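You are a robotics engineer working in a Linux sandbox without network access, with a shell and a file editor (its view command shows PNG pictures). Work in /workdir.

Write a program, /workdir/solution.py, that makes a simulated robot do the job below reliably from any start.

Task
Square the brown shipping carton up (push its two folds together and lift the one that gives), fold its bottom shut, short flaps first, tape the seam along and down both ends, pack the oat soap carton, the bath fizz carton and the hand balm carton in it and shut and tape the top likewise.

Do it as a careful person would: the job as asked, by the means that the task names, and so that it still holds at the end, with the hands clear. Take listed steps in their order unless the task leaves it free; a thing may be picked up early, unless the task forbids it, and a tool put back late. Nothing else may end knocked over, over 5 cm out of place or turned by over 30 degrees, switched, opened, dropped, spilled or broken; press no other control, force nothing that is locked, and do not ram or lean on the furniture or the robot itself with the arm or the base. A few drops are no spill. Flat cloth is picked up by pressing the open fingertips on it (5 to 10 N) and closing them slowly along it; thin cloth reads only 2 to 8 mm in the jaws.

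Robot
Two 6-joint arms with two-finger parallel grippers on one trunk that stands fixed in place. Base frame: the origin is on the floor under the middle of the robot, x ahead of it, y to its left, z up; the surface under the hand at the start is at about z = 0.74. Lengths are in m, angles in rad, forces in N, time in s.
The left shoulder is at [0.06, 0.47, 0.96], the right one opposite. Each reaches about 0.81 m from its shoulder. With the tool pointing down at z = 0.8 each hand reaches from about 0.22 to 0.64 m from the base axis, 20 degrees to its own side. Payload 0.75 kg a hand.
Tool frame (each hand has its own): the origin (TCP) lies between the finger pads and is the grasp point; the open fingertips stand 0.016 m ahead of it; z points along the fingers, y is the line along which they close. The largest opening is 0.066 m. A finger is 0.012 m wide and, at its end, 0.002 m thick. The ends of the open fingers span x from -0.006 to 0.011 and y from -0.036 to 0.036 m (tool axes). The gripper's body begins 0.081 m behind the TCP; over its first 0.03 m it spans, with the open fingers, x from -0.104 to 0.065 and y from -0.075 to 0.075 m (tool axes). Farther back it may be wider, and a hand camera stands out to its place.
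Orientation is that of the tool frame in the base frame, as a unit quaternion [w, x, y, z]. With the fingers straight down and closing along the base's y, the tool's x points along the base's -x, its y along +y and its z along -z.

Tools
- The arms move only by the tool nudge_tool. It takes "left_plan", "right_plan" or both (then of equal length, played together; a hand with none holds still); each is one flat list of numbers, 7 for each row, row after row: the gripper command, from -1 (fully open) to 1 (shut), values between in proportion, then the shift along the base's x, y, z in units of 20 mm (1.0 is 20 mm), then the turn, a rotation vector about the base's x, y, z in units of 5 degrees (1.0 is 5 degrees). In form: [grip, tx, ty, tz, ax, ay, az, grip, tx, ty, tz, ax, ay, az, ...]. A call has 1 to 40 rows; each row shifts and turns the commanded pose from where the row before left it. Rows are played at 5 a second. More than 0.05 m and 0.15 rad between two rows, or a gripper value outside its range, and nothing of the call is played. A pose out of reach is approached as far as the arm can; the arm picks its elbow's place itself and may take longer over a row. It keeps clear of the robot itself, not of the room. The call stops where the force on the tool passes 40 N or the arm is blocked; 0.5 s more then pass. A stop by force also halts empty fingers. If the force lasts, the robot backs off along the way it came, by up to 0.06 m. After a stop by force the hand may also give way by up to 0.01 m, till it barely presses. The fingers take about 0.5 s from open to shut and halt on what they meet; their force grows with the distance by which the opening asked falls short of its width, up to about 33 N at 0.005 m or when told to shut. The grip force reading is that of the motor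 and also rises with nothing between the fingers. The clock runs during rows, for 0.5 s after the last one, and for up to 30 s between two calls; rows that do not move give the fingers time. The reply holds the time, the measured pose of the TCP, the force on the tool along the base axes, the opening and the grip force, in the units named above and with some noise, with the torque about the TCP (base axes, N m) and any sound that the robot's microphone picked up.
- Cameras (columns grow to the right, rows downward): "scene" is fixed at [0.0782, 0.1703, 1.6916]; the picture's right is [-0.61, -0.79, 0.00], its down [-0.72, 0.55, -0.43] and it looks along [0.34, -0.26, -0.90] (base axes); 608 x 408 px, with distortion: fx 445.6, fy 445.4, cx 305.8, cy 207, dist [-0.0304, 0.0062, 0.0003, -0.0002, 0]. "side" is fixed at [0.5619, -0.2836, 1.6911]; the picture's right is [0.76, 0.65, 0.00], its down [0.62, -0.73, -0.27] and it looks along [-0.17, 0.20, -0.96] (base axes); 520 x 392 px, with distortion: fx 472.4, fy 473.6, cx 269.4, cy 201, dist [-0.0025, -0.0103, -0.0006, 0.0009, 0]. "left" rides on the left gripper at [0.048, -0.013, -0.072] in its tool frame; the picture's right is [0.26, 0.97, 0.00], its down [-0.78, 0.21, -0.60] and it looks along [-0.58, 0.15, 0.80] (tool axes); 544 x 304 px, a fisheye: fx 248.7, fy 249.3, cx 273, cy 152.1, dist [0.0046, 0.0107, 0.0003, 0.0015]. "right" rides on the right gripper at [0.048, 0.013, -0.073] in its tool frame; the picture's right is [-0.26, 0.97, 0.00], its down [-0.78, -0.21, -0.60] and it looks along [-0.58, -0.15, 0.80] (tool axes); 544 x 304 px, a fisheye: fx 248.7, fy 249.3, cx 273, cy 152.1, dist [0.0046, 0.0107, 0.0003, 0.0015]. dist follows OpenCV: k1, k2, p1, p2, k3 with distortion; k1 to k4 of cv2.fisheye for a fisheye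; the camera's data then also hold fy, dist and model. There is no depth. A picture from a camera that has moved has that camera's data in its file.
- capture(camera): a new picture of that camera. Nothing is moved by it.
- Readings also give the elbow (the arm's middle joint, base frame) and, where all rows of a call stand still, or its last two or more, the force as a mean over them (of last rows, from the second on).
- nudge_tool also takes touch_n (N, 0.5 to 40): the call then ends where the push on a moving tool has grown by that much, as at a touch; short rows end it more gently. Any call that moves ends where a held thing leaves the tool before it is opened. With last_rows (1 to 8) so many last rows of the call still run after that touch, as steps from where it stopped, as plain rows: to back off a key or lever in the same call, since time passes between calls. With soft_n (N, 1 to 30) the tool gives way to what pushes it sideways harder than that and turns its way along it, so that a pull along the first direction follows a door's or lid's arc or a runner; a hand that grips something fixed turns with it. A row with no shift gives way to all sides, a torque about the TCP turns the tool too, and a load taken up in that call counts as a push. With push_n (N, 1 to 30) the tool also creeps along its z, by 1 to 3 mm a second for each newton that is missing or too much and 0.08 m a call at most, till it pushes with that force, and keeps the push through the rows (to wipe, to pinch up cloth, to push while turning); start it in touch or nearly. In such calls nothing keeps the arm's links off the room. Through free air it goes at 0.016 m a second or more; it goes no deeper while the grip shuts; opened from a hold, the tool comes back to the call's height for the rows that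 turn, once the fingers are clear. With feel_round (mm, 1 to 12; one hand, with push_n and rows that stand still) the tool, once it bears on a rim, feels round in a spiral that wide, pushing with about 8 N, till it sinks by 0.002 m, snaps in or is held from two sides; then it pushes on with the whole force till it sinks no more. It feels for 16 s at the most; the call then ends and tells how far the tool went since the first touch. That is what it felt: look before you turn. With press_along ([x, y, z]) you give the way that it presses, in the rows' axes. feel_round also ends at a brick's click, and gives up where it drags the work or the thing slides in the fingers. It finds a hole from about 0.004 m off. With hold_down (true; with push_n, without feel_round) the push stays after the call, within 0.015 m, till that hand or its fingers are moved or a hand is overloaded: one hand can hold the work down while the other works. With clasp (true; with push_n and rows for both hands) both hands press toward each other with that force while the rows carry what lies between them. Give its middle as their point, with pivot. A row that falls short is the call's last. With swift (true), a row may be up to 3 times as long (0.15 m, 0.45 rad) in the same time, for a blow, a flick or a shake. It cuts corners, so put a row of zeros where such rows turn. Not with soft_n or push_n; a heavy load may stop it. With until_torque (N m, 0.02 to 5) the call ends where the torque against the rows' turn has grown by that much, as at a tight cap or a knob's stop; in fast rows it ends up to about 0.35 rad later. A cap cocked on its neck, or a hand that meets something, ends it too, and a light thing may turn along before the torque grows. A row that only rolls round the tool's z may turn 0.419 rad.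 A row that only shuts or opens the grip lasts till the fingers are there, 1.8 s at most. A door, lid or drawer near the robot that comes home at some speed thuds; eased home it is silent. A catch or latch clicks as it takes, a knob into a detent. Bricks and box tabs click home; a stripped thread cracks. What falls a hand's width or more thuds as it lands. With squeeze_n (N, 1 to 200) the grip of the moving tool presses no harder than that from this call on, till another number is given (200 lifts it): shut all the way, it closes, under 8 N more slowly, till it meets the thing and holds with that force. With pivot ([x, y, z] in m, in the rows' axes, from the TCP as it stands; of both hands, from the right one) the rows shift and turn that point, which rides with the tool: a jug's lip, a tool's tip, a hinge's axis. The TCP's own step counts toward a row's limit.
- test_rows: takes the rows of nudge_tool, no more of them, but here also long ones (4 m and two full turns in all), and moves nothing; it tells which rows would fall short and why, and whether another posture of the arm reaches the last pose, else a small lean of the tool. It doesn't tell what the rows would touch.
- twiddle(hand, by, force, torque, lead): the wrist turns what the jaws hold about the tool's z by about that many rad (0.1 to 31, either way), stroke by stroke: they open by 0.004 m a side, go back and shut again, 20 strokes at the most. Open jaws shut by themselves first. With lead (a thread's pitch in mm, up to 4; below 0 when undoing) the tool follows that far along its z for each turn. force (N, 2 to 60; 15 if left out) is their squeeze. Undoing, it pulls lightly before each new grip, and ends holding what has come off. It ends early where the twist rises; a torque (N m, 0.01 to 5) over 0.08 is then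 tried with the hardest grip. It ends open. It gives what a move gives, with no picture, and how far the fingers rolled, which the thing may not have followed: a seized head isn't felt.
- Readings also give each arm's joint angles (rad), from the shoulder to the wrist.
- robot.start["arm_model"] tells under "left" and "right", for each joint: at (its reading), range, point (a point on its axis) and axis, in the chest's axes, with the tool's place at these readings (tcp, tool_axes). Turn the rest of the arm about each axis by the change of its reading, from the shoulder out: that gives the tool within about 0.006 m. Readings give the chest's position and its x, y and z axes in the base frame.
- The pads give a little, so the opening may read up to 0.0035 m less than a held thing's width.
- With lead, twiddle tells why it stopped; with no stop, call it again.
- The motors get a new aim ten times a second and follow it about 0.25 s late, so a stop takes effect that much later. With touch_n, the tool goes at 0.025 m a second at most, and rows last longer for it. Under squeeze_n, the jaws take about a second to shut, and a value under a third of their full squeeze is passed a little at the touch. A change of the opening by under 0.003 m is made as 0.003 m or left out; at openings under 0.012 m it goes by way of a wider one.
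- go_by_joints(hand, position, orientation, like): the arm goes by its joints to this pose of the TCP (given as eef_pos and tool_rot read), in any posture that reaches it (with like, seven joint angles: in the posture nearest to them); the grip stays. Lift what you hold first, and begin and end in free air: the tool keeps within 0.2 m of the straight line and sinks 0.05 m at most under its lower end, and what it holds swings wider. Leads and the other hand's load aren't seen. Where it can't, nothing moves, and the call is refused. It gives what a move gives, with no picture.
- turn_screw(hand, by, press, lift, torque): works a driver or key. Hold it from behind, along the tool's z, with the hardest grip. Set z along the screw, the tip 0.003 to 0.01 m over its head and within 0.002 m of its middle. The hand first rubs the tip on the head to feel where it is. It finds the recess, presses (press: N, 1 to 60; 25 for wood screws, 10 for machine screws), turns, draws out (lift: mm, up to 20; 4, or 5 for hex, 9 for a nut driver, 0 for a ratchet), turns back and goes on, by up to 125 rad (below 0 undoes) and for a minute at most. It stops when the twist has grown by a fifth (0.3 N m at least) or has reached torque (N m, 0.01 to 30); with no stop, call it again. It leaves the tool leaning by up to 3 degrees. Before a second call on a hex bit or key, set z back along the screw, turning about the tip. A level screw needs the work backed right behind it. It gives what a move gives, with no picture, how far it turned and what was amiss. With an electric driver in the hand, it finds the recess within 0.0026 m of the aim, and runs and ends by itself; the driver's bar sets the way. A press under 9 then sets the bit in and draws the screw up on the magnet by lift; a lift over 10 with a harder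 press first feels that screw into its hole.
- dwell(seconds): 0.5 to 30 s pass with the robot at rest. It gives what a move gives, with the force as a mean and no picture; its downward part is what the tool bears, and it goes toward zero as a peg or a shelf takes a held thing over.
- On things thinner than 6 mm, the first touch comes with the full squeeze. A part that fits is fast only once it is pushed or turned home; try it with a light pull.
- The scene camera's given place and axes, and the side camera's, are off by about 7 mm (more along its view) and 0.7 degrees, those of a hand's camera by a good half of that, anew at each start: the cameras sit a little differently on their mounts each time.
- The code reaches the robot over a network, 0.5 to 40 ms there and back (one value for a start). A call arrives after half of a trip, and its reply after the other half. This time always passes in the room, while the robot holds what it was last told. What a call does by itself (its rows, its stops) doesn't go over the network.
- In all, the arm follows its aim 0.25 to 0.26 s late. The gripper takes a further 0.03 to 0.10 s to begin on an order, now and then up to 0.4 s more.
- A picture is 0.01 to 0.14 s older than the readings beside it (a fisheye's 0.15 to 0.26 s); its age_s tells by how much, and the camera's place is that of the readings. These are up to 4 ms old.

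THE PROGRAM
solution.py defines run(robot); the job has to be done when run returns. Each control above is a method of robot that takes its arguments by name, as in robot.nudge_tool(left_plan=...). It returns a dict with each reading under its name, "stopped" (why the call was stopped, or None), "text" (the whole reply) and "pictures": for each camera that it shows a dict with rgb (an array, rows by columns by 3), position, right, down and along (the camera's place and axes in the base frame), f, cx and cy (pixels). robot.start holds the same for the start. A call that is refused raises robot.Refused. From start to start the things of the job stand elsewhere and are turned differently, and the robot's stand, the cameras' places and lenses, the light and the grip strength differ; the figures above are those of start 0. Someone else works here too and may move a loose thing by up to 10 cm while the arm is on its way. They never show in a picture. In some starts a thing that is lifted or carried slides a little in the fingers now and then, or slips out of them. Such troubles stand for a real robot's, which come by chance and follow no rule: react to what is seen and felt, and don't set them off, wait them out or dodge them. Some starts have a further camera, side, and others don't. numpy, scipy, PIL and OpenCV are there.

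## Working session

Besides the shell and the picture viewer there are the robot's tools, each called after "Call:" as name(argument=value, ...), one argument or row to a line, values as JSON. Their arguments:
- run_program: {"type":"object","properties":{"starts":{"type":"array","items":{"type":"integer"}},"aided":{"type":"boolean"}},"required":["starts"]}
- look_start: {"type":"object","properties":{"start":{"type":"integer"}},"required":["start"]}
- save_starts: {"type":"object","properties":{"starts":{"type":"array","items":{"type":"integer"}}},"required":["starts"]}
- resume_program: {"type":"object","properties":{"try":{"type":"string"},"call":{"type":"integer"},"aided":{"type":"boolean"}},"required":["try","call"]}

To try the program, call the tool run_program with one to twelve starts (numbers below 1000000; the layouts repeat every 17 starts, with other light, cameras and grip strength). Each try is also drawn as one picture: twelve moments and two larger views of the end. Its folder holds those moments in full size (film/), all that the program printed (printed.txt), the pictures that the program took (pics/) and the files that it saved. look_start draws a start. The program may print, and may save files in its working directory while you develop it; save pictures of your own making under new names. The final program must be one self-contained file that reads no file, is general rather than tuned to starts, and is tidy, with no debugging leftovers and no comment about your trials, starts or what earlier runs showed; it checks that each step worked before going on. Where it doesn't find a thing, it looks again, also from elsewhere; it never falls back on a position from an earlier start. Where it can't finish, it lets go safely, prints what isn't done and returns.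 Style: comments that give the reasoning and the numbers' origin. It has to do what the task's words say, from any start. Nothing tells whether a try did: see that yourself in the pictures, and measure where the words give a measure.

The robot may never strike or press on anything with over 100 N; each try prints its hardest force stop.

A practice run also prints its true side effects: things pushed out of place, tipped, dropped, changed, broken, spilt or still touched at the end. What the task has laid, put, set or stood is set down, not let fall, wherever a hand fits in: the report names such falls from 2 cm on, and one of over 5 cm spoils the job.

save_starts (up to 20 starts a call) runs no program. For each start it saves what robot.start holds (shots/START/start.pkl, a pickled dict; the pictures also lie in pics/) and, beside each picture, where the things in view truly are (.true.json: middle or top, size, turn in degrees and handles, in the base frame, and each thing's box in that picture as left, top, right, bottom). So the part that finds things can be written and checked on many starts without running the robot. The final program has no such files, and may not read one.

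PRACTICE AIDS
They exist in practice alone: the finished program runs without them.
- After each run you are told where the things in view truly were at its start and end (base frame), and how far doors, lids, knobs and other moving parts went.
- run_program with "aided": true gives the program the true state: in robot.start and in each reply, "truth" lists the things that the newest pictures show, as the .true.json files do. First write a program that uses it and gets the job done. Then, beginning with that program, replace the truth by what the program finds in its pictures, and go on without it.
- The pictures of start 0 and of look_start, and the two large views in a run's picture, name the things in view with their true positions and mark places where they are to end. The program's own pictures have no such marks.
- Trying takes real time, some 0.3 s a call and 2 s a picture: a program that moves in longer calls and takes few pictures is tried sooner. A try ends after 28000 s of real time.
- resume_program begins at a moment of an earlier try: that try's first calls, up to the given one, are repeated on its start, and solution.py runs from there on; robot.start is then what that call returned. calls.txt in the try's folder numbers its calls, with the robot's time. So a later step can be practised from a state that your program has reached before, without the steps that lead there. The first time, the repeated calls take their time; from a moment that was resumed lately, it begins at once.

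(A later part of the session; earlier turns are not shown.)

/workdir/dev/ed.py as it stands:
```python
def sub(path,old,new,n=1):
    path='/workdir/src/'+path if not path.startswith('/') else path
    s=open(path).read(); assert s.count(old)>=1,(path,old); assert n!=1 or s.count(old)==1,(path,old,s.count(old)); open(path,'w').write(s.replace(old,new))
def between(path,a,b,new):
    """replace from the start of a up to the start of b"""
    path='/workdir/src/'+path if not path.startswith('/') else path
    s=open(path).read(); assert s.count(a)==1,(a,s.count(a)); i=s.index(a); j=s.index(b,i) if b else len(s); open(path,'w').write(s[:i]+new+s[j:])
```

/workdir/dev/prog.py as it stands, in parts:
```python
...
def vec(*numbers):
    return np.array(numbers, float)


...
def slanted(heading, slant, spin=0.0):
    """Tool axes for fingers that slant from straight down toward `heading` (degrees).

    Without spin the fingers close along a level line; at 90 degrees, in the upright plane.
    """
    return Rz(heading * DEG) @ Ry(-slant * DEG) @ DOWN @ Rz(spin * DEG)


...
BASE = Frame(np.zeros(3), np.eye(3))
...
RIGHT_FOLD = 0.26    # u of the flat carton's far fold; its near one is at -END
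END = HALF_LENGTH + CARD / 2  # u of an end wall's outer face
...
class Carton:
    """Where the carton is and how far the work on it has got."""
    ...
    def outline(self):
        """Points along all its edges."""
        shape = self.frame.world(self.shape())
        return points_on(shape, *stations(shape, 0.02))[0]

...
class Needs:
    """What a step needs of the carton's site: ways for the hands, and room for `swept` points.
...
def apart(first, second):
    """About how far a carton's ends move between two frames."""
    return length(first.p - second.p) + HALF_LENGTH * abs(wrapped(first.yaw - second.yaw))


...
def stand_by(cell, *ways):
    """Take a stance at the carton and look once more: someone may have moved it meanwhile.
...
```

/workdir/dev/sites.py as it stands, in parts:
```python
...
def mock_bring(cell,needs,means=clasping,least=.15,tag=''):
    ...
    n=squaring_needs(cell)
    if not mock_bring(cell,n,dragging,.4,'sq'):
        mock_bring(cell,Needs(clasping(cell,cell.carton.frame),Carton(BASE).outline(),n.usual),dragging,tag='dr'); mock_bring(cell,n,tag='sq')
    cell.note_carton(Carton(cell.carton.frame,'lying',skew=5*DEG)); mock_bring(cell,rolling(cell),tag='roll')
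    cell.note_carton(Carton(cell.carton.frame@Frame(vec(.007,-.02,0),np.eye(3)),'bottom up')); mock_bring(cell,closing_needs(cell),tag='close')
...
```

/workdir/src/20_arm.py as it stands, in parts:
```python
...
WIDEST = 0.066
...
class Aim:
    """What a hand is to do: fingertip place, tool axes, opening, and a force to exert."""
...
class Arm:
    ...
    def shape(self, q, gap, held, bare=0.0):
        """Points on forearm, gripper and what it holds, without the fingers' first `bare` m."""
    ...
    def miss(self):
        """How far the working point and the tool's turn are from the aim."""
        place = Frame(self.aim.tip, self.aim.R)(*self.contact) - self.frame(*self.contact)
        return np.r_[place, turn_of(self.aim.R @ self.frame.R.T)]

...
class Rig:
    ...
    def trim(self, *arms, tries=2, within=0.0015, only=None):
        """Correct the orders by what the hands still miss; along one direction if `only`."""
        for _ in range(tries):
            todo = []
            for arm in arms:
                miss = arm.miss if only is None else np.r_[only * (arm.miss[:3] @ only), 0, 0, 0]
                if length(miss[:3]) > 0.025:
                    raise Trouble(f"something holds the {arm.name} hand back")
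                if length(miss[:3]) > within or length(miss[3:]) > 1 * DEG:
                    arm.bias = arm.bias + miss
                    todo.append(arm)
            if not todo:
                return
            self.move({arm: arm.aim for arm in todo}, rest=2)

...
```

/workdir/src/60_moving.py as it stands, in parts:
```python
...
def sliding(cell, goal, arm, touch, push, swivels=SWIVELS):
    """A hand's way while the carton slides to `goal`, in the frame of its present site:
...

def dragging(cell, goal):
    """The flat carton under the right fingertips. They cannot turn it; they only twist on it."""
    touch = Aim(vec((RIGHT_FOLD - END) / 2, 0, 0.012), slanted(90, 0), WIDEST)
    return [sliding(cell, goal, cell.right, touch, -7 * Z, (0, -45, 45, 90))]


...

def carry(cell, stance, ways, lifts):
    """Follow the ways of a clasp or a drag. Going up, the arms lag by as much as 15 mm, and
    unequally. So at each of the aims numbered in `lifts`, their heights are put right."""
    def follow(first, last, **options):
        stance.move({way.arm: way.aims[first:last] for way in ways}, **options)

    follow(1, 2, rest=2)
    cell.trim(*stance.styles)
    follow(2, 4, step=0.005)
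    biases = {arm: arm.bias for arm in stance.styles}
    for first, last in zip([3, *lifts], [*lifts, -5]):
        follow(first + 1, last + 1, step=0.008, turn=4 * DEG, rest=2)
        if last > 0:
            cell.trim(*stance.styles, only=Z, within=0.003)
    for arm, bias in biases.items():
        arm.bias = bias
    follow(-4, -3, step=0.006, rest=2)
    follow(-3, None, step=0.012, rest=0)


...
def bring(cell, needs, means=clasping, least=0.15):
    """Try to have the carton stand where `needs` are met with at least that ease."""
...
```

```bash
cd /workdir && sed -n 1,200p src/62_squaring.py; grep -v "^MARK\| go \| ca init\|nu init\|nu look\|nu stand_by" runs/067_start1/log.txt | grep "STEP\|PRINT\|find\|confirm" | cut -c1-170 | head -50
```

```text
# ======================================================================================
# Squaring the carton up, and rolling it over
# ======================================================================================

OVERBENT = 135 * DEG  # the creases spring back by some 45 degrees, so the walls go this far


def at_left_fold(out=0.0, up=0.0, push=0.0, slant=30):
    """Fingertips as a stop for the left fold. Pressed to the table, they cannot ride over it."""
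    return Aim(vec(-END - out, 0, up), slanted(0, slant, -90), push=vec(push, 0, 0 if up else -4))


def at_right_fold(angle, out=0.0, up=0.0, push=0.0):
    """Fingertips on the right fold, which swings about the far end of the wall on the table.

    At first they must meet the edge of the upper layer, 9 mm up; the lower one only locks.
    """
    tip = vec(RIGHT_FOLD - 0.15, 0, 0.009 + up) + (0.15 + out) * (Ry(-angle) @ X)
    return Aim(tip, slanted(180, min(45, 22 + 0.3 * angle / DEG), 90), push=-push * X)


def in_the_notch(angle, out=0.0, press=0.0):
    """The same fold has become a corner, with a notch between the edges of its two walls."""
    return at_right_fold(angle, out, up=-0.005).but(push=-press * vec(0.25, 0, 1))


def squaring_needs(cell):
    stages = [Carton(BASE, "lying", skew=90 * DEG - angle) for angle in DEG * vec(2, 20, 40, 90, 135)]
    rising = [in_the_notch(angle) for angle in np.linspace(0, OVERBENT, 4)[1:]]
    return Needs([Way(cell.left, [at_left_fold(0.04, 0.1), at_left_fold(0.012), at_left_fold(slant=38)], SWIVELS[:3], EITHER_WAY),
                  Way(cell.right, [at_right_fold(0, 0.03, 0.1), at_right_fold(0, 0.012), *rising], SWIVELS[:3], EITHER_WAY)],
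                 np.vstack([stage.outline() for stage in stages]), on_table(0.39, -0.16, -85 * DEG))


def prise_open(cell, stance):
    """Push the folds together and lift the right one, until the layers part."""
    left, right = cell.arms

    def squeeze(angle, force, up):
        stance.move({left: at_left_fold(push=force), right: at_right_fold(angle * DEG, up=up, push=force)}, step=0.005, rest=2)
        if max(length(arm.tip - arm.aim.tip) for arm in cell.arms) > 0.02:
            raise Trouble("a fingertip slipped off its fold")
        return length(right.tip - left.tip)

    # The layer's edge is 3.5 mm thick, which is too fine for the pictures: feel for the table.
    stance.move({left: at_left_fold(0.012, 0.02), right: at_right_fold(0, 0.015, 0.02)})
    stance.move({left: at_left_fold(0.007, 0.005), right: at_right_fold(0, 0.015, -0.002)}, step=0.005)
    for up in -0.0065, -0.008, -0.0095, -0.011:
        stance.move({left: at_left_fold(0.006), right: at_right_fold(0, 0.015, up).but(push=-5 * Z)}, step=0.003, rest=2)
        if right.force[2] > 9:
            break
    level = stance.tip(right)[2] - 0.0007  # the fingers' own give
    for height, force in (0, 19), (0.001, 22), (-0.001, 22), (0, 26), (0.0015, 26), (-0.0015, 26):
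        stance.move({left: at_left_fold(0.003), right: at_right_fold(0, 0.005, level + height)}, step=0.005, rest=2)
        cell.trim(right, within=0.0005, tries=4, only=Z)
        stance.move({right: at_right_fold(0, -0.006, level + height)}, step=0.004, rest=0)
        squeeze(0, 8, level + height)
        span = squeeze(0, force, level + height)
        # The folds come 5 mm closer by 20 degrees, unless the carton only tilts as a whole.
        if squeeze(20, 0.7 * force, level + height) < span - 0.0027:
            return
        squeeze(0, 8, level + height)
    raise Trouble("the fold did not give")


def square(cell):
    """Open the carton into a tube, and bend its walls on past square. It may be part open already."""
    left, right = cell.arms
    needs, flat = squaring_needs(cell), cell.carton.posture == "flat"
    if flat and not bring(cell, needs, dragging, least=0.4):
        # It has to be turned as well, which takes both hands: first drag it into their reach.
        bring(cell, Needs(clasping(cell, cell.carton.frame), Carton(BASE).outline(), needs.usual), dragging)
    bring(cell, needs, least=0.15 if flat else 0.05)
    stance = stand_by(cell, *needs.ways)
    if flat:
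        prise_open(cell, stance)
        opened = 20 * DEG
    else:
        opened = min(90 * DEG - cell.carton.skew, 80 * DEG)
        stance.move({left: at_left_fold(0.012, 0.02), right: in_the_notch(opened, 0.025)}, rest=2)
        cell.trim(left, right)
        stance.move({left: [at_left_fold(0.007, 0.003), at_left_fold(0.004)],
                     right: [in_the_notch(opened, out) for out in (0.01, 0)]}, step=0.004)
    # The left hand leans back as its wall comes up. Then it has to leave, and the right one
    # pins the carton to the table.
    rising = [(at_left_fold(push=5, slant=slant), at_right_fold(angle * DEG, up=up, push=push)) for angle, slant, up, push
              in ((30, 30, 0, 5), (45, 33, 0, 5), (60, 36, 0, 5), (72, 38, -0.003, 4), (85, 38, -0.005, 4)) if angle * DEG > opened]
    rising.append((rising[-1][0], in_the_notch(85 * DEG, press=14)))
    stance.move(dict(zip(cell.arms, map(list, zip(*rising)))), step=0.005, rest=2)
    if length(right.tip - right.aim.tip) > 0.02:
        raise Trouble("the walls did not come up")
    cell.bear(right, Z)
    stance.move({left: [at_left_fold(0.005, 0.003, slant=38), at_left_fold(0.03, 0.03, slant=38), at_left_fold(0.09, 0.25)]}, rest=0)
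    stance.move({right: [in_the_notch(angle, press=press) for angle, press in zip(np.linspace(85 * DEG, OVERBENT, 9),
                                                                                  np.linspace(14, 8, 9))]}, step=0.007, rest=20)
    stance.move({right: [in_the_notch(angle, out) for angle, out in zip(np.linspace(OVERBENT, 70 * DEG, 7),
                                                                        np.geomspace(0.001, 0.06, 7))]}, step=0.01)
    cell.note_carton(Carton(stance.site, "lying", skew=4 * DEG))
    locate(cell, cell.carton)


def rolling(cell):
    """Ways for two hands that clasp the end walls, lift the carton 20 mm clear, and roll it.

    A quarter turn stands it up, and half a turn takes it from bottom up to upright. The fingertips
    pass on only some 0.03 N m, so the axis has to go nearly through the centre of gravity. That lies
    63 mm above a shut bottom, by the card's areas; at 74 mm, the hands just keep off the table.
    """
    carton, above = cell.carton, 0.074
    if carton.lies:
        sense = -1 if carton.posture == "bottom near" else 1
        axis = vec(HALF_WIDTH * np.sin(carton.skew), sense * (DEPTH / 2 - above), HALF_WIDTH + CARD / 2)
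        angles = -sense * np.arange(0, 91, 15)
    else:
        axis, angles = vec(0, 0, carton.rim - above), -np.arange(90, 271, 15)
    around = (carton.frame.local(carton.outline()) - axis) @ Rx((angles[0] - angles) * DEG)
    depths = -around[..., 2].min(1)
    heights = np.maximum.accumulate(depths) + 0.02
    stages = [(angles[0], axis[2]), *zip(angles, heights), (angles[-1], depths[-1] + CARD / 2)]
    ways = []
    for arm in cell.arms:
        # The hands point 9 degrees down from square at their walls. The joints' friction may take 4 N off the push.
        along = [Aim(vec(axis[0] + arm.side * END, axis[1], height),
                     turned(carton.skew * Rx(angle * DEG) @ Y) @ slanted(90 + 90 * arm.side, 81, -arm.side * angle),
                     push=-11 * arm.side * X) for angle, height in stages]
        coming, going = ([aim.but(push=0 * X).shifted(vec(arm.side * out, 0, up))
                          for out, up in ((0.05, 0.1), (0.015, 0.003), (0, 0))] for aim in (along[0], along[-1]))
        ways.append(Way(arm, coming + along + going[::-1], spins=(0, -90 * arm.side, 180)))
    swept = np.vstack([points + (*axis[:2], height) for points, height in zip(around[::2], heights[::2])])
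    return Needs(ways, swept, on_table(0.37, -0.2, -90 * DEG))


def shut_postures(frame):
    return [Carton(frame, "bottom up", SHUT, taped=True), *(Carton(frame, posture) for posture in ("upright", *FALLEN))]


def roll(cell):
    bring(cell, rolling(cell))
    stance = stand_by(cell, *rolling(cell).ways)
    ways = rolling(cell).ways
    carry(cell, stance, ways, [4, 6, 8])
    frame = stance.site @ Frame((ways[0].aims[-3].tip + ways[1].aims[-3].tip) / 2 * (1, 1, 0), np.eye(3))
    expected = shut_postures(frame) if cell.sealed else [Carton(frame, "bottom up", skew=cell.carton.skew)]
    cell.things["carton"] += expected[0].blocks()
    locate(cell, *expected)
STEP finding the things take_stock wall 0s
   find flat n18 (0.22, 1.1519173063162575) found 0.85 at [405 -141] -51.5 off [-9 5] 38.5 truth [5 9] 0.5 h-1.5 skew 0.0 flaps [0 0 0 0] 8.7s
STEP squaring the carton up square wall 88s
   confirm flat found 0.81 off [-0.5 1.2] -0.3 truth [5 10] 0.1
   find flat n2 (0.06,) found 0.85 at [378 -111] -49.1 off [-41 -11] 12.8 truth [5 8] -0.1 h1.7 skew 0.0 flaps [0 0 0 0] 0.3s
   confirm flat found 0.79 off [1.6 -1.4] 0.1 truth [7 7] 0.0
   find flat n2 (0.06,) found 0.87 at [347 -78] -46.2 off [-64 -17] 24.9 truth [4 7] 0.8 h1.7 skew 0.0 flaps [0 0 0 0] 0.3s
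PRINT Trouble while squaring the carton up: the hands have no room there
STEP squaring the carton up recover wall 185s
   find flat n4 (0.12,) found 0.85 at [348 -78] -46.1 off [0 1] 0.1 truth [5 8] 0.9 h1.5 skew 0.0 flaps [0 0 0 0] 1.3s
   find flat n4 (0.12,) found 0.85 at [348 -78] -46.1 off [0 1] 0.1 truth [5 8] 0.9 h1.5 skew 0.0 flaps [0 0 0 0] 1.1s
   find bottom up n4 (0.12,) found 0.19 at [451 -196] -46.7 off [157 -7] -0.5 truth [161 -75] 0.3 h-2.6 skew 0.3 flaps [0 0 0 0] 0.8s
   find lying n4 (0.12,) found 0.33 at [455 -192] -46.3 off [157 -1] -0.1 truth [161 9] 0.7 h-0.8 skew 3.3 flaps [0 0 0 0] 0.5s
   find lying n4 (0.12,) found 0.29 at [457 -193] -46.4 off [159 -1] -0.2 truth [163 9] 0.6 h-3.9 skew 26.2 flaps [0 0 0 0] 0.6s
   find lying n4 (0.12,) found 0.26 at [460 -193] -44.4 off [161 2] 1.7 truth [165 11] 2.6 h-2.0 skew 35.9 flaps [0 0 0 0] 0.4s
   find lying n4 (0.12,) found 0.31 at [453 -187] -46.2 off [151 1] -0.0 truth [156 10] 0.8 h8.1 skew 53.8 flaps [0 0 0 0] 0.6s
   find lying n4 (0.12,) found 0.36 at [453 -187] -46.2 off [151 1] -0.1 truth [155 10] 0.8 h9.3 skew 70.5 flaps [0 0 0 0] 0.4s
STEP squaring the carton up square wall 202s
   confirm flat found 0.83 off [0.3 -0.8] 0.3 truth [5 7] 1.2
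   find flat n2 (0.06,) found 0.78 at [366 -170] -42.5 off [-7 -3] 3.6 truth [6 7] 0.5 h1.7 skew 0.0 flaps [0 0 0 0] 0.2s
   confirm flat found 0.64 off [1.3 0.4] 0.3 truth [7 8] 0.8
   find flat n2 (0.06,) found 0.84 at [378 -193] -45.7 off [-3 12] -3.2 truth [6 8] 0.3 h2.0 skew 0.0 flaps [0 0 0 0] 0.2s
   confirm flat found 0.85 off [1.5 1.3] -0.4 truth [7 10] -0.1
   find flat n2 (0.06,) found 0.82 at [345 -166] -41.5 off [-51 -42] 20.3 truth [6 8] 0.5 h1.7 skew 0.0 flaps [0 0 0 0] 0.4s
PRINT Trouble while squaring the carton up: the hands have no room there
STEP squaring the carton up recover wall 385s
   find flat n4 (0.12,) found 0.82 at [346 -166] -41.4 off [0 0] 0.1 truth [7 9] 0.6 h2.4 skew 0.0 flaps [0 0 0 0] 0.4s
   find flat n4 (0.12,) found 0.82 at [346 -166] -41.4 off [0 0] 0.1 truth [7 9] 0.6 h2.4 skew 0.0 flaps [0 0 0 0] 0.4s
   find bottom up n4 (0.12,) found 0.26 at [381 -131] -41.3 off [3 50] 0.2 truth [9 -19] 0.7 h-1.3 skew 4.6 flaps [0 0 0 0] 0.4s
   find lying n4 (0.12,) found 0.29 at [464 -269] -41.4 off [157 2] 0.1 truth [164 11] 0.6 h-0.1 skew 6.8 flaps [0 0 0 0] 0.3s
   find lying n4 (0.12,) found 0.34 at [463 -270] -41.7 off [157 -0] -0.1 truth [164 10] 0.3 h1.7 skew 23.6 flaps [0 0 0 0] 0.4s
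   find lying n4 (0.12,) found 0.34 at [459 -266] -41.6 off [151 0] -0.1 truth [158 10] 0.4 h8.7 skew 39.0 flaps [0 0 0 0] 0.4s
   find lying n4 (0.12,) found 0.27 at [460 -265] -41.4 off [151 2] 0.1 truth [158 12] 0.6 h8.3 skew 56.5 flaps [0 0 0 0] 0.4s
   find lying n4 (0.12,) found 0.32 at [461 -262] -41.3 off [151 5] 0.2 truth [157 14] 0.7 h10.1 skew 71.4 flaps [0 0 0 0] 0.4s
STEP squaring the carton up square wall 400s
PRINT Trouble while squaring the carton up: the hands have no room there
STEP squaring the carton up recover wall 497s
   find flat n4 (0.12,) found 0.87 at [345 -166] -41.4 off [-0 -1] 0.0 truth [7 8] 0.6 h1.5 skew 0.0 flaps [0 0 0 0] 0.9s
   find flat n4 (0.12,) found 0.87 at [345 -166] -41.4 off [-0 -1] 0.0 truth [7 8] 0.6 h1.5 skew 0.0 flaps [0 0 0 0] 0.6s
   find bottom up n4 (0.12,) found 0.19 at [376 -129] -38.8 off [-2 48] 2.6 truth [5 -20] 3.2 h4.9 skew 0.6 flaps [0 0 0 0] 0.6s
   find lying n4 (0.12,) found 0.30 at [462 -273] -42.0 off [158 -4] -0.6 truth [165 7] 0.0 h-1.7 skew 2.6 flaps [0 0 0 0] 0.3s
   find lying n4 (0.12,) found 0.27 at [458 -268] -41.6 off [152 -2] -0.2 truth [159 8] 0.4 h3.8 skew 23.7 flaps [0 0 0 0] 0.4s
   find lying n4 (0.12,) found 0.31 at [458 -266] -41.6 off [151 -1] -0.2 truth [157 9] 0.4 h7.2 skew 41.3 flaps [0 0 0 0] 0.4s
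   find lying n4 (0.12,) found 0.36 at [459 -266] -41.6 off [151 -0] -0.2 truth [157 10] 0.4 h7.4 skew 64.4 flaps [0 0 0 0] 0.4s
   find lying n4 (0.12,) found 0.64 at [342 -163] -41.5 off [-5 -0] -0.1 truth [1 9] 0.5 h0.6 skew 85.7 flaps [0 0 0 0] 0.4s
STEP squaring the carton up square wall 513s
PRINT Trouble while squaring the carton up: the hands have no room there
STEP squaring the carton up recover wall 618s
   find flat n4 (0.12,) found 0.81 at [345 -167] -41.4 off [-0 -1] 0.0 truth [6 7] 0.6 h2.0 skew 0.0 flaps [0 0 0 0] 0.4s
   find flat n4 (0.12,) found 0.81 at [345 -167] -41.4 off [-0 -1] 0.0 truth [6 7] 0.6 h2.0 skew 0.0 flaps [0 0 0 0] 0.4s
```

```bash
cd /workdir && W=200 ./st 067_start1/ 0 0 >/dev/null 2>&1; awk '/^#/{n=substr($1,2)+0} n>=68&&n<=125' runs/067_start1/log.txt | grep -v " go \|nu init\|nu look\|nu stand_by\|^MARK" | sed 's/bath.*//; s/bB.*//' | cut -c1-190; grep -c "" runs/067_start*/log.txt >/dev/null; for d in runs/06[4-7]*; do echo -n "$d: "; grep "find flat n2" $d/log.txt | sed 's/.*at //; s/truth.*//' | tr '\n' ';'; echo; done
```

```text
#68 ca init:43 t69   C[0.395, -0.142, 0.742] y-52 t0 
   find flat n18 (0.22, 1.1519173063162575) found 0.85 at [405 -141] -51.5 off [-9 5] 38.5 truth [5 9] 0.5 h-1.5 skew 0.0 flaps [0 0 0 0] 8.7s
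#69 ca peek:47 t69   C[0.395, -0.142, 0.742] y-52 t0 
STEP squaring the carton up square wall 88s
#77 ca init:43 t89   C[0.395, -0.142, 0.742] y-52 t0 bT0 bW178 fB0 fT0 lB0 lT0 lW2 rB-0 rT-0 rW2 
#79 ca init:43 t90   C[0.395, -0.142, 0.742] y-52 t0 bT0 bW178 fB0 fT0 lB0 lT0 lW2 rB-0 rT-0 rW2 
   confirm flat found 0.81 off [-0.5 1.2] -0.3 truth [5 10] 0.1
#80 nu carry:1416 t92 l[0.325 -0.040 0.747] e[0 -1 2][-0 -0 0] F[0 2 2] w0 | r[0.609 -0.331 0.751] e[1 -1 3][-0 -0 0] F[2 -0 1] w0 
#81 nu carry:1417 t94 l[0.325 -0.040 0.744] e[-0 -0 -1][-0 0 0] F[-1 2 1] w0 | r[0.607 -0.330 0.746] e[-1 -0 -2][-0 -0 -0] F[-4 -0 0] w0 
#82 nu carry:1417 t95 r[0.609 -0.329 0.750] e[1 1 1][0 -0 0] F[-3 0 -0] w0 
#83 nu carry:1418 t97 l[0.346 -0.051 0.750] e[11 -0 5][-1 -0 0] F[-1 1 -1] w0 | r[0.586 -0.294 0.744] e[-11 26 -4][1 2 3] F[3 0 -1] w0 
#84 nu carry:1421 t100 l[0.360 -0.045 0.751] e[7 -2 6][-1 -1 1] F[1 -1 -1] w0 | r[0.555 -0.328 0.743] e[-10 25 -5][1 1 3] F[5 -0 -2] w0 
#85 nu carry:1426 t101 l[0.360 -0.045 0.751] e[7 -3 6][-1 -1 1] F[1 -1 -0] w0 | r[0.555 -0.329 0.743] e[-10 24 -5][1 1 2] F[4 0 -2] w0 
#86 nu carry:1427 t104 l[0.329 -0.008 0.816] e[-2 1 -8][1 0 0] F[2 -3 -1] w0 | r[0.587 -0.388 0.823] e[0 -2 -5][-0 1 -0] F[1 1 -2] w0 
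#90 ca init:43 t107   C[0.368, -0.113, 0.742] y-49 t0 
#94 ca init:43 t111   C[0.368, -0.113, 0.742] y-49 t0 
   find flat n2 (0.06,) found 0.85 at [378 -111] -49.1 off [-41 -11] 12.8 truth [5 8] -0.1 h1.7 skew 0.0 flaps [0 0 0 0] 0.3s
#103 ca init:43 t124   C[0.368, -0.113, 0.742] y-49 t0 bT0 bW178 fB0 fT0 lB0 lT0 lW2 rB-0 rT-0 rW2 
#105 ca init:43 t125   C[0.368, -0.113, 0.742] y-49 t0 bT0 bW178 fB0 fT0 lB0 lT0 lW2 rB-0 rT-0 rW2 
   confirm flat found 0.79 off [1.6 -1.4] 0.1 truth [7 7] 0.0
#106 nu carry:1416 t127 l[0.294 -0.019 0.746] e[2 -2 2][-0 0 0] F[-1 1 2] w0 | r[0.591 -0.293 0.750] e[2 0 2][0 -1 0] F[1 -0 1] w0 
#107 nu carry:1417 t128 l[0.293 -0.014 0.742] e[1 3 -3][0 -0 0] F[0 -1 -0] w0 | r[0.589 -0.293 0.747] e[-1 1 -1][-0 0 0] F[-2 -0 -0] w0 
#108 nu carry:1417 t129 l[0.289 -0.018 0.744] e[-3 -1 -1][0 0 -0] F[-2 1 0] w0 
#109 nu carry:1418 t131 l[0.314 -0.030 0.753] e[11 -2 8][-1 -1 1] F[-0 1 -0] w0 | r[0.564 -0.259 0.744] e[-14 24 -4][0 1 2] F[2 -0 -0] w0 
#110 nu carry:1421 t135 l[0.349 -0.032 0.755] e[1 -6 10][-1 -1 0] F[-2 0 1] w0 | r[0.497 -0.347 0.743] e[-10 20 -5][1 1 2] F[3 1 -1] w0 
#111 nu carry:1426 t137 l[0.349 -0.032 0.755] e[1 -6 10][-1 -1 0] F[-2 0 2] w0 | r[0.497 -0.347 0.743] e[-10 19 -5][1 2 2] F[2 1 -1] w0 
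#112 nu carry:1427 t140 l[0.327 0.011 0.821] e[-4 0 -4][0 0 -0] F[1 -3 -1] w0 | r[0.523 -0.404 0.823] e[-1 -2 -5][-0 1 -0] F[1 0 -2] w0 
#116 ca init:43 t143   C[0.339, -0.08, 0.742] y-47 t0 
#122 ca init:43 t152   C[0.339, -0.08, 0.742] y-47 t0 
   find flat n2 (0.06,) found 0.87 at [347 -78] -46.2 off [-64 -17] 24.9 truth [4 7] 0.8 h1.7 skew 0.0 flaps [0 0 0 0] 0.3s
PRINT Trouble while squaring the carton up: the hands have no room there
#123 ca peek:47 t152   C[0.339, -0.08, 0.742] y-47 t0 
STEP squaring the carton up recover wall 185s
#124 nu back_off:2149 t178 l[0.337 -0.032 0.975] e[-1 -1 -5][1 0 -0] F[0 -1 -1] w65 | r[0.426 -0.380 0.977] e[1 -1 -3][-0 0 0] F[0 0 -1] w66 
runs/064_start0: [364 -84] -85.2 off [-7 2] 0.2 ;
runs/064_start13: [424 -145] -104.5 off [-6 2] 0.6 ;
runs/064_start2: [366 -224] -76.3 off [0 -2] -0.6 ;
runs/065_start0: [365 -89] -85.6 off [-4 0] -0.2 ;
runs/065_start11: [385 -172] -119.8 off [0 5] 0.2 ;
runs/065_start13: [419 -151] -105.4 off [-3 2] -0.3 ;
runs/065_start15: [344 -176] -115.4 off [-3 -4] 1.2 ;[350 -172] -94.8 off [-1 1] 0.2 ;
runs/065_start2: [347 -223] -79.4 off [0 -6] 0.5 ;[362 -225] -76.6 off [1 -2] 0.3 ;
runs/065_start5: [401 -222] -85.7 off [1 7] 0.2 ;
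runs/066_start0: 
runs/067_start1: [378 -111] -49.1 off [-41 -11] 12.8 ;[347 -78] -46.2 off [-64 -17] 24.9 ;[366 -170] -42.5 off [-7 -3] 3.6 ;[378 -193] -45.7 off [-3 12] -3.2 ;[345 -166] -41.5 off [-51 -42] 20.3 ;
runs/067_start10: [432 -146] -94.5 off [-6 -3] 0.6 ;
runs/067_start11: [397 -162] -120.3 off [-2 8] -0.4 ;[395 -162] -120.6 off [-2 8] -0.3 ;[393 -163] -121.0 off [-1 7] -0.4 ;[392 -163] -121.2 off [-2 8] -0.2 ;[391 -163] -121.4 off [-1 8] -0.2 ;[391 -163] -116.9 off [-40 -10] -11.9 ;[402 -171] -108.7 off [-2 6] 2.4 ;[419 -149] -108.0 off [-52 14] 1.3 ;[426 -141] -101.8 off [-79 28] 3.6 ;[434 -136] -101.1 off [-48 14] 7.6 ;[399 -200] -99.5 off [-7 -3] 1.8 ;[372 -210] -100.0 off [-2 7] -0.5 ;[350 -166] -94.8 off [-46 4] -3.9 ;[348 -210] -92.3 off [-2 1] -0.2 ;
runs/067_start12: [375 -223] -99.0 off [-11 7] 2.4 ;[364 -230] -98.7 off [-3 2] 0.3 ;
runs/067_start14: [408 -170] -112.8 off [8 11] 0.3 ;[407 -163] -113.0 off [3 8] -0.2 ;[407 -163] -113.1 off [2 7] -0.1 ;[405 -161] -113.2 off [1 5] -0.2 ;[405 -162] -113.2 off [2 5] 0.0 ;[424 -168] -104.0 off [-2 4] 0.7 ;
runs/067_start16: [357 -197] -96.6 off [-6 -2] 0.4 ;
runs/067_start3: [410 -152] -112.1 off [3 9] -0.7 ;[415 -152] -105.9 off [-1 8] 1.8 ;
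runs/067_start4: [465 -203] -85.6 off [6 7] -1.0 ;
runs/067_start5: [404 -225] -87.1 off [-0 9] -1.3 ;[394 -229] -86.7 off [-1 3] 0.4 ;
runs/067_start6: 
runs/067_start7: [385 -193] -102.2 off [-4 5] 0.3 ;
runs/067_start9: [407 -160] -95.6 off [5 5] -0.6 ;
```

```bash
cd /workdir && cat > dev/a.py <<'E'
from ed import *
sub('20_arm.py','''        """Correct the orders by what the hands still miss; along one direction if `only`."""''','''        """Correct the orders by what the hands still miss; `only` along one direction or two."""''')
sub('20_arm.py','np.r_[only * (arm.miss[:3] @ only), 0, 0, 0]','np.r_[np.atleast_2d(only) @ arm.miss[:3] @ np.atleast_2d(only), 0, 0, 0]')
between('60_moving.py','def dragging','def carry','''def dragging(cell, goal, u=(RIGHT_FOLD - END) / 2):
    """The flat carton under the right fingertips. They cannot turn it; they only twist on it."""
    touch = Aim(vec(u, 0, 0.012), slanted(90, 0), WIDEST)
    return [sliding(cell, goal, cell.right, touch, -7 * Z, (0, -45, 45, 90))]


def steering(cell, goal):
    """The flat carton under both hands, far apart. The left one reaches it with a finger's back."""
    touch = Aim(vec(-0.08, 0, 0.008), slanted(0, 44, -90))
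    return [sliding(cell, goal, cell.left, touch, -8 * Z, (0, 20, -20, 40, 60)), *dragging(cell, goal, 0.17)]


def clasping(cell, goal):
    """The squared carton's ends between the backs of the fingers: below where the tape comes,
    but so high that the hands' rails pass over the flaps."""
    carton = cell.carton
    height = max(0.085, carton.shape()[..., 2].max() - 0.1)
    lean = height * np.tan(carton.skew) * carton.lies
    return [sliding(cell, goal, arm, Aim(vec(lean + arm.side * END, 0, height), slanted(90 + 90 * arm.side, 35, 90 * arm.side)),
                    -7 * arm.side * X) for arm in cell.arms]


''')
sub('60_moving.py','''            cell.trim(*stance.styles, only=Z, within=0.003)
''','''            cell.trim(*stance.styles, only=Z, within=0.003)
    if cell.carton.posture == "flat":  # pressed to the table, it holds the hands back by some 10 mm
        cell.trim(*stance.styles, only=(X, Y), within=0.003)
''')
between('62_squaring.py','    if flat and not bring(cell, needs, dragging, least=0.4):','    stance = stand_by(cell, *needs.ways)','''    if not flat:
        bring(cell, needs, least=0.05)
    elif not bring(cell, needs, dragging, least=0.55) and not bring(cell, needs, steering, least=0.4):
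        # It has to be turned, which takes both hands, but lies out of their reach.
        bring(cell, Needs(steering(cell, cell.carton.frame), Carton(BASE).outline(), needs.usual), dragging)
        bring(cell, needs, steering)
''')
sub('/workdir/dev/sites.py','''    if not mock_bring(cell,n,dragging,.4,'sq'):
        mock_bring(cell,Needs(clasping(cell,cell.carton.frame),Carton(BASE).outline(),n.usual),dragging,tag='dr'); mock_bring(cell,n,tag='sq')
''','''    if not mock_bring(cell,n,dragging,.55,'dr') and not mock_bring(cell,n,steering,.4,'st'):
        mock_bring(cell,Needs(steering(cell,cell.carton.frame),Carton(BASE).outline(),n.usual),dragging,tag='dr2'); mock_bring(cell,n,steering,tag='st2')
    if os.environ.get('SQ'): print(f' {time.time()-t:.0f}s'); continue
''')
E
cd dev && python3 a.py && cd .. && ./build.py && cd dev && (SQ=1 python3 sites.py 0 1 2 3 4 5 6 7 8 > /tmp/s1.txt 2>&1 & SQ=1 python3 sites.py 9 10 11 12 13 14 15 16 > /tmp/s2.txt 2>&1; wait); cat /tmp/s1.txt /tmp/s2.txt | cut -c1-250
```

```text
0: dr>(361 -92 -85) 1.00   1s
1: dr(404 -140 -52) -0.32 C-platf:-0.3 C-leafl:0.6 [best 0.37] st>(413 -143 -59) 1.00   2s
2: dr(314 -236 -69) -2.14 C-platf:-2.1 r1.1-tape :0.5 l0.1-platf:0.6 [best -0.32] st>(364 -222 -77) 0.74   7s
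3: dr>(402 -147 -111) 0.90   1s
4: dr>(459 -195 -84) 0.92   2s
5: dr>(397 -222 -85) 1.00   1s
6: dr(359 -246 -78) 0.75   0s
7: dr>(383 -196 -102) 1.00   1s
8: dr(402 -78 -75) 0.92   0s
9: dr>(405 -157 -95) 1.00   1s
10: dr>(430 -151 -95) 1.00   1s
11: dr(441 -160 -120) -1.29 l0.2q2:-1.3 C-leafl:0.2 C-board:0.5 [best -0.36] st>(362 -210 -88) 1.00   4s
12: dr>(365 -232 -101) 0.66   1s
13: dr>(421 -152 -105) 1.00   1s
14: dr(429 -244 -113) -1.28 l0.2q2:-1.3 [best 0.55] st(429 -244 -113) -1.28 l0.2q2:-1.3 [best -2.64] dr2>(390 -197 -113) 1.00   st2>(393 -174 -109) 0.77   29s
15: dr(341 -115 -116) -2.25 C-platf:-2.2 r1.1-platf:-1.4 C-leafl:0.4 [best -0.57] st>(351 -125 -96) 1.00   2s
16: dr>(354 -202 -96) 1.00   1s
```

```bash
cd /workdir && f(){ awk -v lo=$2 -v hi=$3 '/^#/{n=substr($1,2)+0} n>=lo&&n<=hi' runs/067_start$1/log.txt | grep -v " go \|nu init\|ca init\|nu look\|nu stand_by\|^MARK\|   find" | sed 's/bB.*bath/bath/; s/ red .*//; s/the commanded pose.*//' | cut -c1-200; }; f 9 780 850; echo; f 5 935 1000
```

```text
#780 nu pick_up:2022 t1113 l[0.363 0.160 0.768] e[-2 3 -2][0 0 -0] F[0 -0 1] w64 
#781 nu pick_up:2023 t1114 l[0.366 0.156 0.771] e[2 -1 1][0 0 -0] F[-1 2 1] w64 
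#782 nu pick_up:2023 t1115 l[0.363 0.159 0.767] e[-1 2 -3][0 0 -0] F[1 -1 -0] w64 
#783 nu pick_up:2024 t1118 l[0.363 0.159 0.767] e[-2 2 -3][0 0 0] F[1 -2 0] w47 
#784 nu pick_up:2030 t1120 l[0.363 0.159 0.834] e[-2 2 -6][1 0 0] F[1 -0 -3] w47 
#787 nu set_down:2045 t1124 l[0.320 -0.038 0.795] e[-2 -2 0][0 0 -0] F[0 -1 -1] w47 
#788 nu set_down:2046 t1125 l[0.324 -0.034 0.792] e[1 2 -3][0 0 0] F[0 -1 -1] w47 
#789 nu set_down:2046 t1126 l[0.324 -0.035 0.795] e[2 1 -0][0 0 0] F[-0 0 -2] w47 
#790 nu set_down:2045 t1128 l[0.324 -0.036 0.763] e[2 0 2][-0 -0 0] F[-0 1 -1] w47 
#791 nu set_down:2046 t1129 l[0.322 -0.037 0.762] e[-0 -1 1][0 -0 -0] F[-2 5 -1] w47 
#792 nu set_down:2046 t1130 l[0.321 -0.037 0.760] e[-1 -0 -1][-0 -0 -0] F[2 -4 5] w47 
#793 nu let_go:2038 t1132 l[0.320 -0.036 0.759] e[-2 0 -2][0 0 -0] F[-1 2 1] w60 
#794 nu set_down:2048 t1133 l[0.320 -0.036 0.833] e[-2 0 -8][1 0 -0] F[1 -1 -1] w60 
#795 ca peek:47 t1133   C[0.409, -0.255, 0.792] y-95 t90 bath[0.321, -0.041, 0.76] y175 t0 hand[0.327, 0.082, 0.765] y149 t0 oat [0.359, -0.228, 0.762] y176 t6
STEP packing the bath fizz carton pack wall 1060s
#802 nu pick_up:2019 t1141 r[0.334 -0.238 0.988] e[2 -0 -0][-0 0 -0] F[-0 -0 0] w64 
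   there bath [-2.4 1.0 -2.1] -0.7 truth [1 5 1] -0.1
#808 nu pick_up:2022 t1147 r[0.344 -0.038 0.797] e[1 -0 1][0 0 -0] F[-2 -3 0] w64 
#809 nu pick_up:2022 t1149 r[0.346 -0.033 0.783] e[3 5 19][1 -1 1] F[-6 -9 25] w65 
#810 nu pick_up:2023 t1150 r[0.346 -0.032 0.784] e[-0 -0 -0][0 0 0] F[-2 -2 7] w64 stopped in row 3 (right hand): the force on the tool passed its limit at 44 N (the readings are from after the stop);
PRINT Trouble while packing the bath fizz carton: stopped in row 3 (right hand): the force on the tool passed its limit at 44 N (the readings are from after the stop); 
#811 ca peek:47 t1150   C[0.409, -0.255, 0.792] y-95 t90 bath[0.376, -0.074, 0.76] y174 t0 hand[0.327, 0.082, 0.765] y149 t0 oat [0.359, -0.228, 0.762] y176 t6
STEP packing the bath fizz carton recover wall 1072s
#812 nu back_off:2149 t1156 l[0.281 0.472 1.040] e[0 0 5][0 -1 -0] F[3 0 1] w66 | r[0.346 -0.006 0.985] e[-1 6 5][1 -0 0] F[-1 0 -2] w64 
#827 ca peek:47 t1169   C[0.409, -0.255, 0.792] y-95 t90 bath[0.376, -0.074, 0.76] y174 t0 cart[0.692, -0.198, 0.873] y-106 t0 hand[0.327, 0.082, 0.765] y149 t0 oat [0.359, -0.228, 0.762] y176 t6
STEP packing the bath fizz carton pack wall 1088s
PRINT Trouble while packing the bath fizz carton: the hands have no room there
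#836 ca peek:47 t1179   C[0.409, -0.255, 0.792] y-95 t90 bath[0.376, -0.074, 0.76] y174 t0 cart[0.692, -0.198, 0.873] y-106 t0 hand[0.327, 0.082, 0.765] y149 t0 oat [0.359, -0.228, 0.762] y176 t6
STEP packing the bath fizz carton recover wall 1098s
#837 nu back_off:2149 t1186 l[0.458 -0.072 0.973] e[2 1 -7][0 0 0] F[2 -1 -1] w66 | r[0.222 0.016 0.982] e[-3 1 2][0 0 -0] F[-0 -2 -2] w64 
#847 ca peek:47 t1193   C[0.409, -0.255, 0.792] y-95 t90 bath[0.376, -0.074, 0.76] y174 t0 hand[0.327, 0.082, 0.765] y149 t0 oat [0.359, -0.228, 0.762] y176 t6
STEP packing the bath fizz carton pack wall 1108s

   there oat  [-3.9 -1.7 -1.1] 0.0 truth [1 -2 4] -0.9
#942 nu pick_up:2022 t1324 r[0.286 -0.054 0.786] e[-2 0 -5][-0 -0 -0] F[3 4 -2] w66 
#943 nu pick_up:2023 t1325 r[0.287 -0.055 0.791] e[-1 -1 -0][-0 0 -0] F[2 2 -2] w66 
#944 nu pick_up:2022 t1327 r[0.289 -0.052 0.772] e[1 2 9][1 -1 -0] F[1 2 5] w66 
#945 nu pick_up:2023 t1328 r[0.289 -0.050 0.769] e[1 5 6][1 -0 -0] F[-2 -1 11] w65 
#946 nu pick_up:2023 t1329 r[0.287 -0.057 0.757] e[-1 -2 -6][-0 0 1] F[0 2 3] w66 
#947 nu pick_up:2024 t1334 r[0.287 -0.063 0.752] e[-1 -9 -11][-1 1 1] F[-0 -1 1] w0 
PRINT Trouble while packing the oat soap carton: the fingers missed the oat soap carton
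#948 ca peek:47 t1334   C[0.425, -0.249, 0.792] y-85 t90 bath[0.475, 0.106, 0.768] y107 t0 hand[0.4, 0.078, 0.765] y107 t0 oat [0.35, -0.111, 0.756] y-161 t0
STEP packing the oat soap carton recover wall 1266s
#949 nu back_off:2149 t1340 l[0.296 0.470 1.037] e[-1 -1 1][-0 -0 -0] F[2 0 -0] w64 | r[0.284 -0.043 0.949] e[-0 -0 -4][-1 0 0] F[0 0 -2] w0 
#961 ca peek:47 t1352   C[0.425, -0.249, 0.792] y-85 t90 bath[0.475, 0.106, 0.768] y107 t0 hand[0.4, 0.078, 0.765] y107 t0 oat [0.35, -0.111, 0.756] y-161 t0
STEP packing the oat soap carton pack wall 1282s
   confirm upright found 0.72 off [-0.1 0.9] -0.3 truth [7 -2] 0.1
#981 nu carry:1416 t1386 l[0.334 -0.135 0.826] e[-1 -1 1][-0 -0 -0] F[-2 4 0] w0 | r[0.359 -0.390 0.824] e[1 1 -1][-0 0 0] F[0 -1 2] w0 
#982 nu carry:1417 t1387 l[0.334 -0.137 0.827] e[-0 -3 2][-0 -0 -0] F[0 -0 1] w0 | r[0.357 -0.391 0.824] e[-1 -0 -1][-0 0 -0] F[1 0 -0] w0 
#983 nu carry:1417 t1388 l[0.334 -0.132 0.823] e[-0 2 -2][0 0 -0] F[-1 2 0] w0 
#984 nu carry:1418 t1390 l[0.337 -0.148 0.827] e[1 1 2][0 0 0] F[-1 9 1] w0 | r[0.354 -0.375 0.825] e[-2 0 0][0 0 0] F[3 -8 -2] w0 
#985 nu carry:1421 t1393 l[0.358 -0.145 0.823] e[2 3 -2][0 0 0] F[-2 8 -0] w0 | r[0.428 -0.362 0.826] e[-3 0 1][0 0 0] F[-1 -6 1] w0 
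#986 nu carry:1426 t1394 l[0.358 -0.145 0.823] e[2 3 -2][0 0 0] F[-3 7 0] w0 | r[0.428 -0.362 0.826] e[-2 0 1][0 0 0] F[-1 -6 -1] w0 
#987 nu carry:1427 t1397 l[0.344 -0.105 0.894] e[2 5 -11][1 1 0] F[2 -5 -1] w0 | r[0.442 -0.402 0.903] e[-2 -2 -2][0 1 -0] F[-0 0 -2] w0 
PRINT Trouble while packing the oat soap carton: the hands have no room there
#996 ca peek:47 t1404   C[0.466, -0.222, 0.792] y-71 t90 bath[0.475, 0.106, 0.768] y107 t0 hand[0.4, 0.078, 0.765] y107 t0 oat [0.35, -0.109, 0.756] y-163 t0
```

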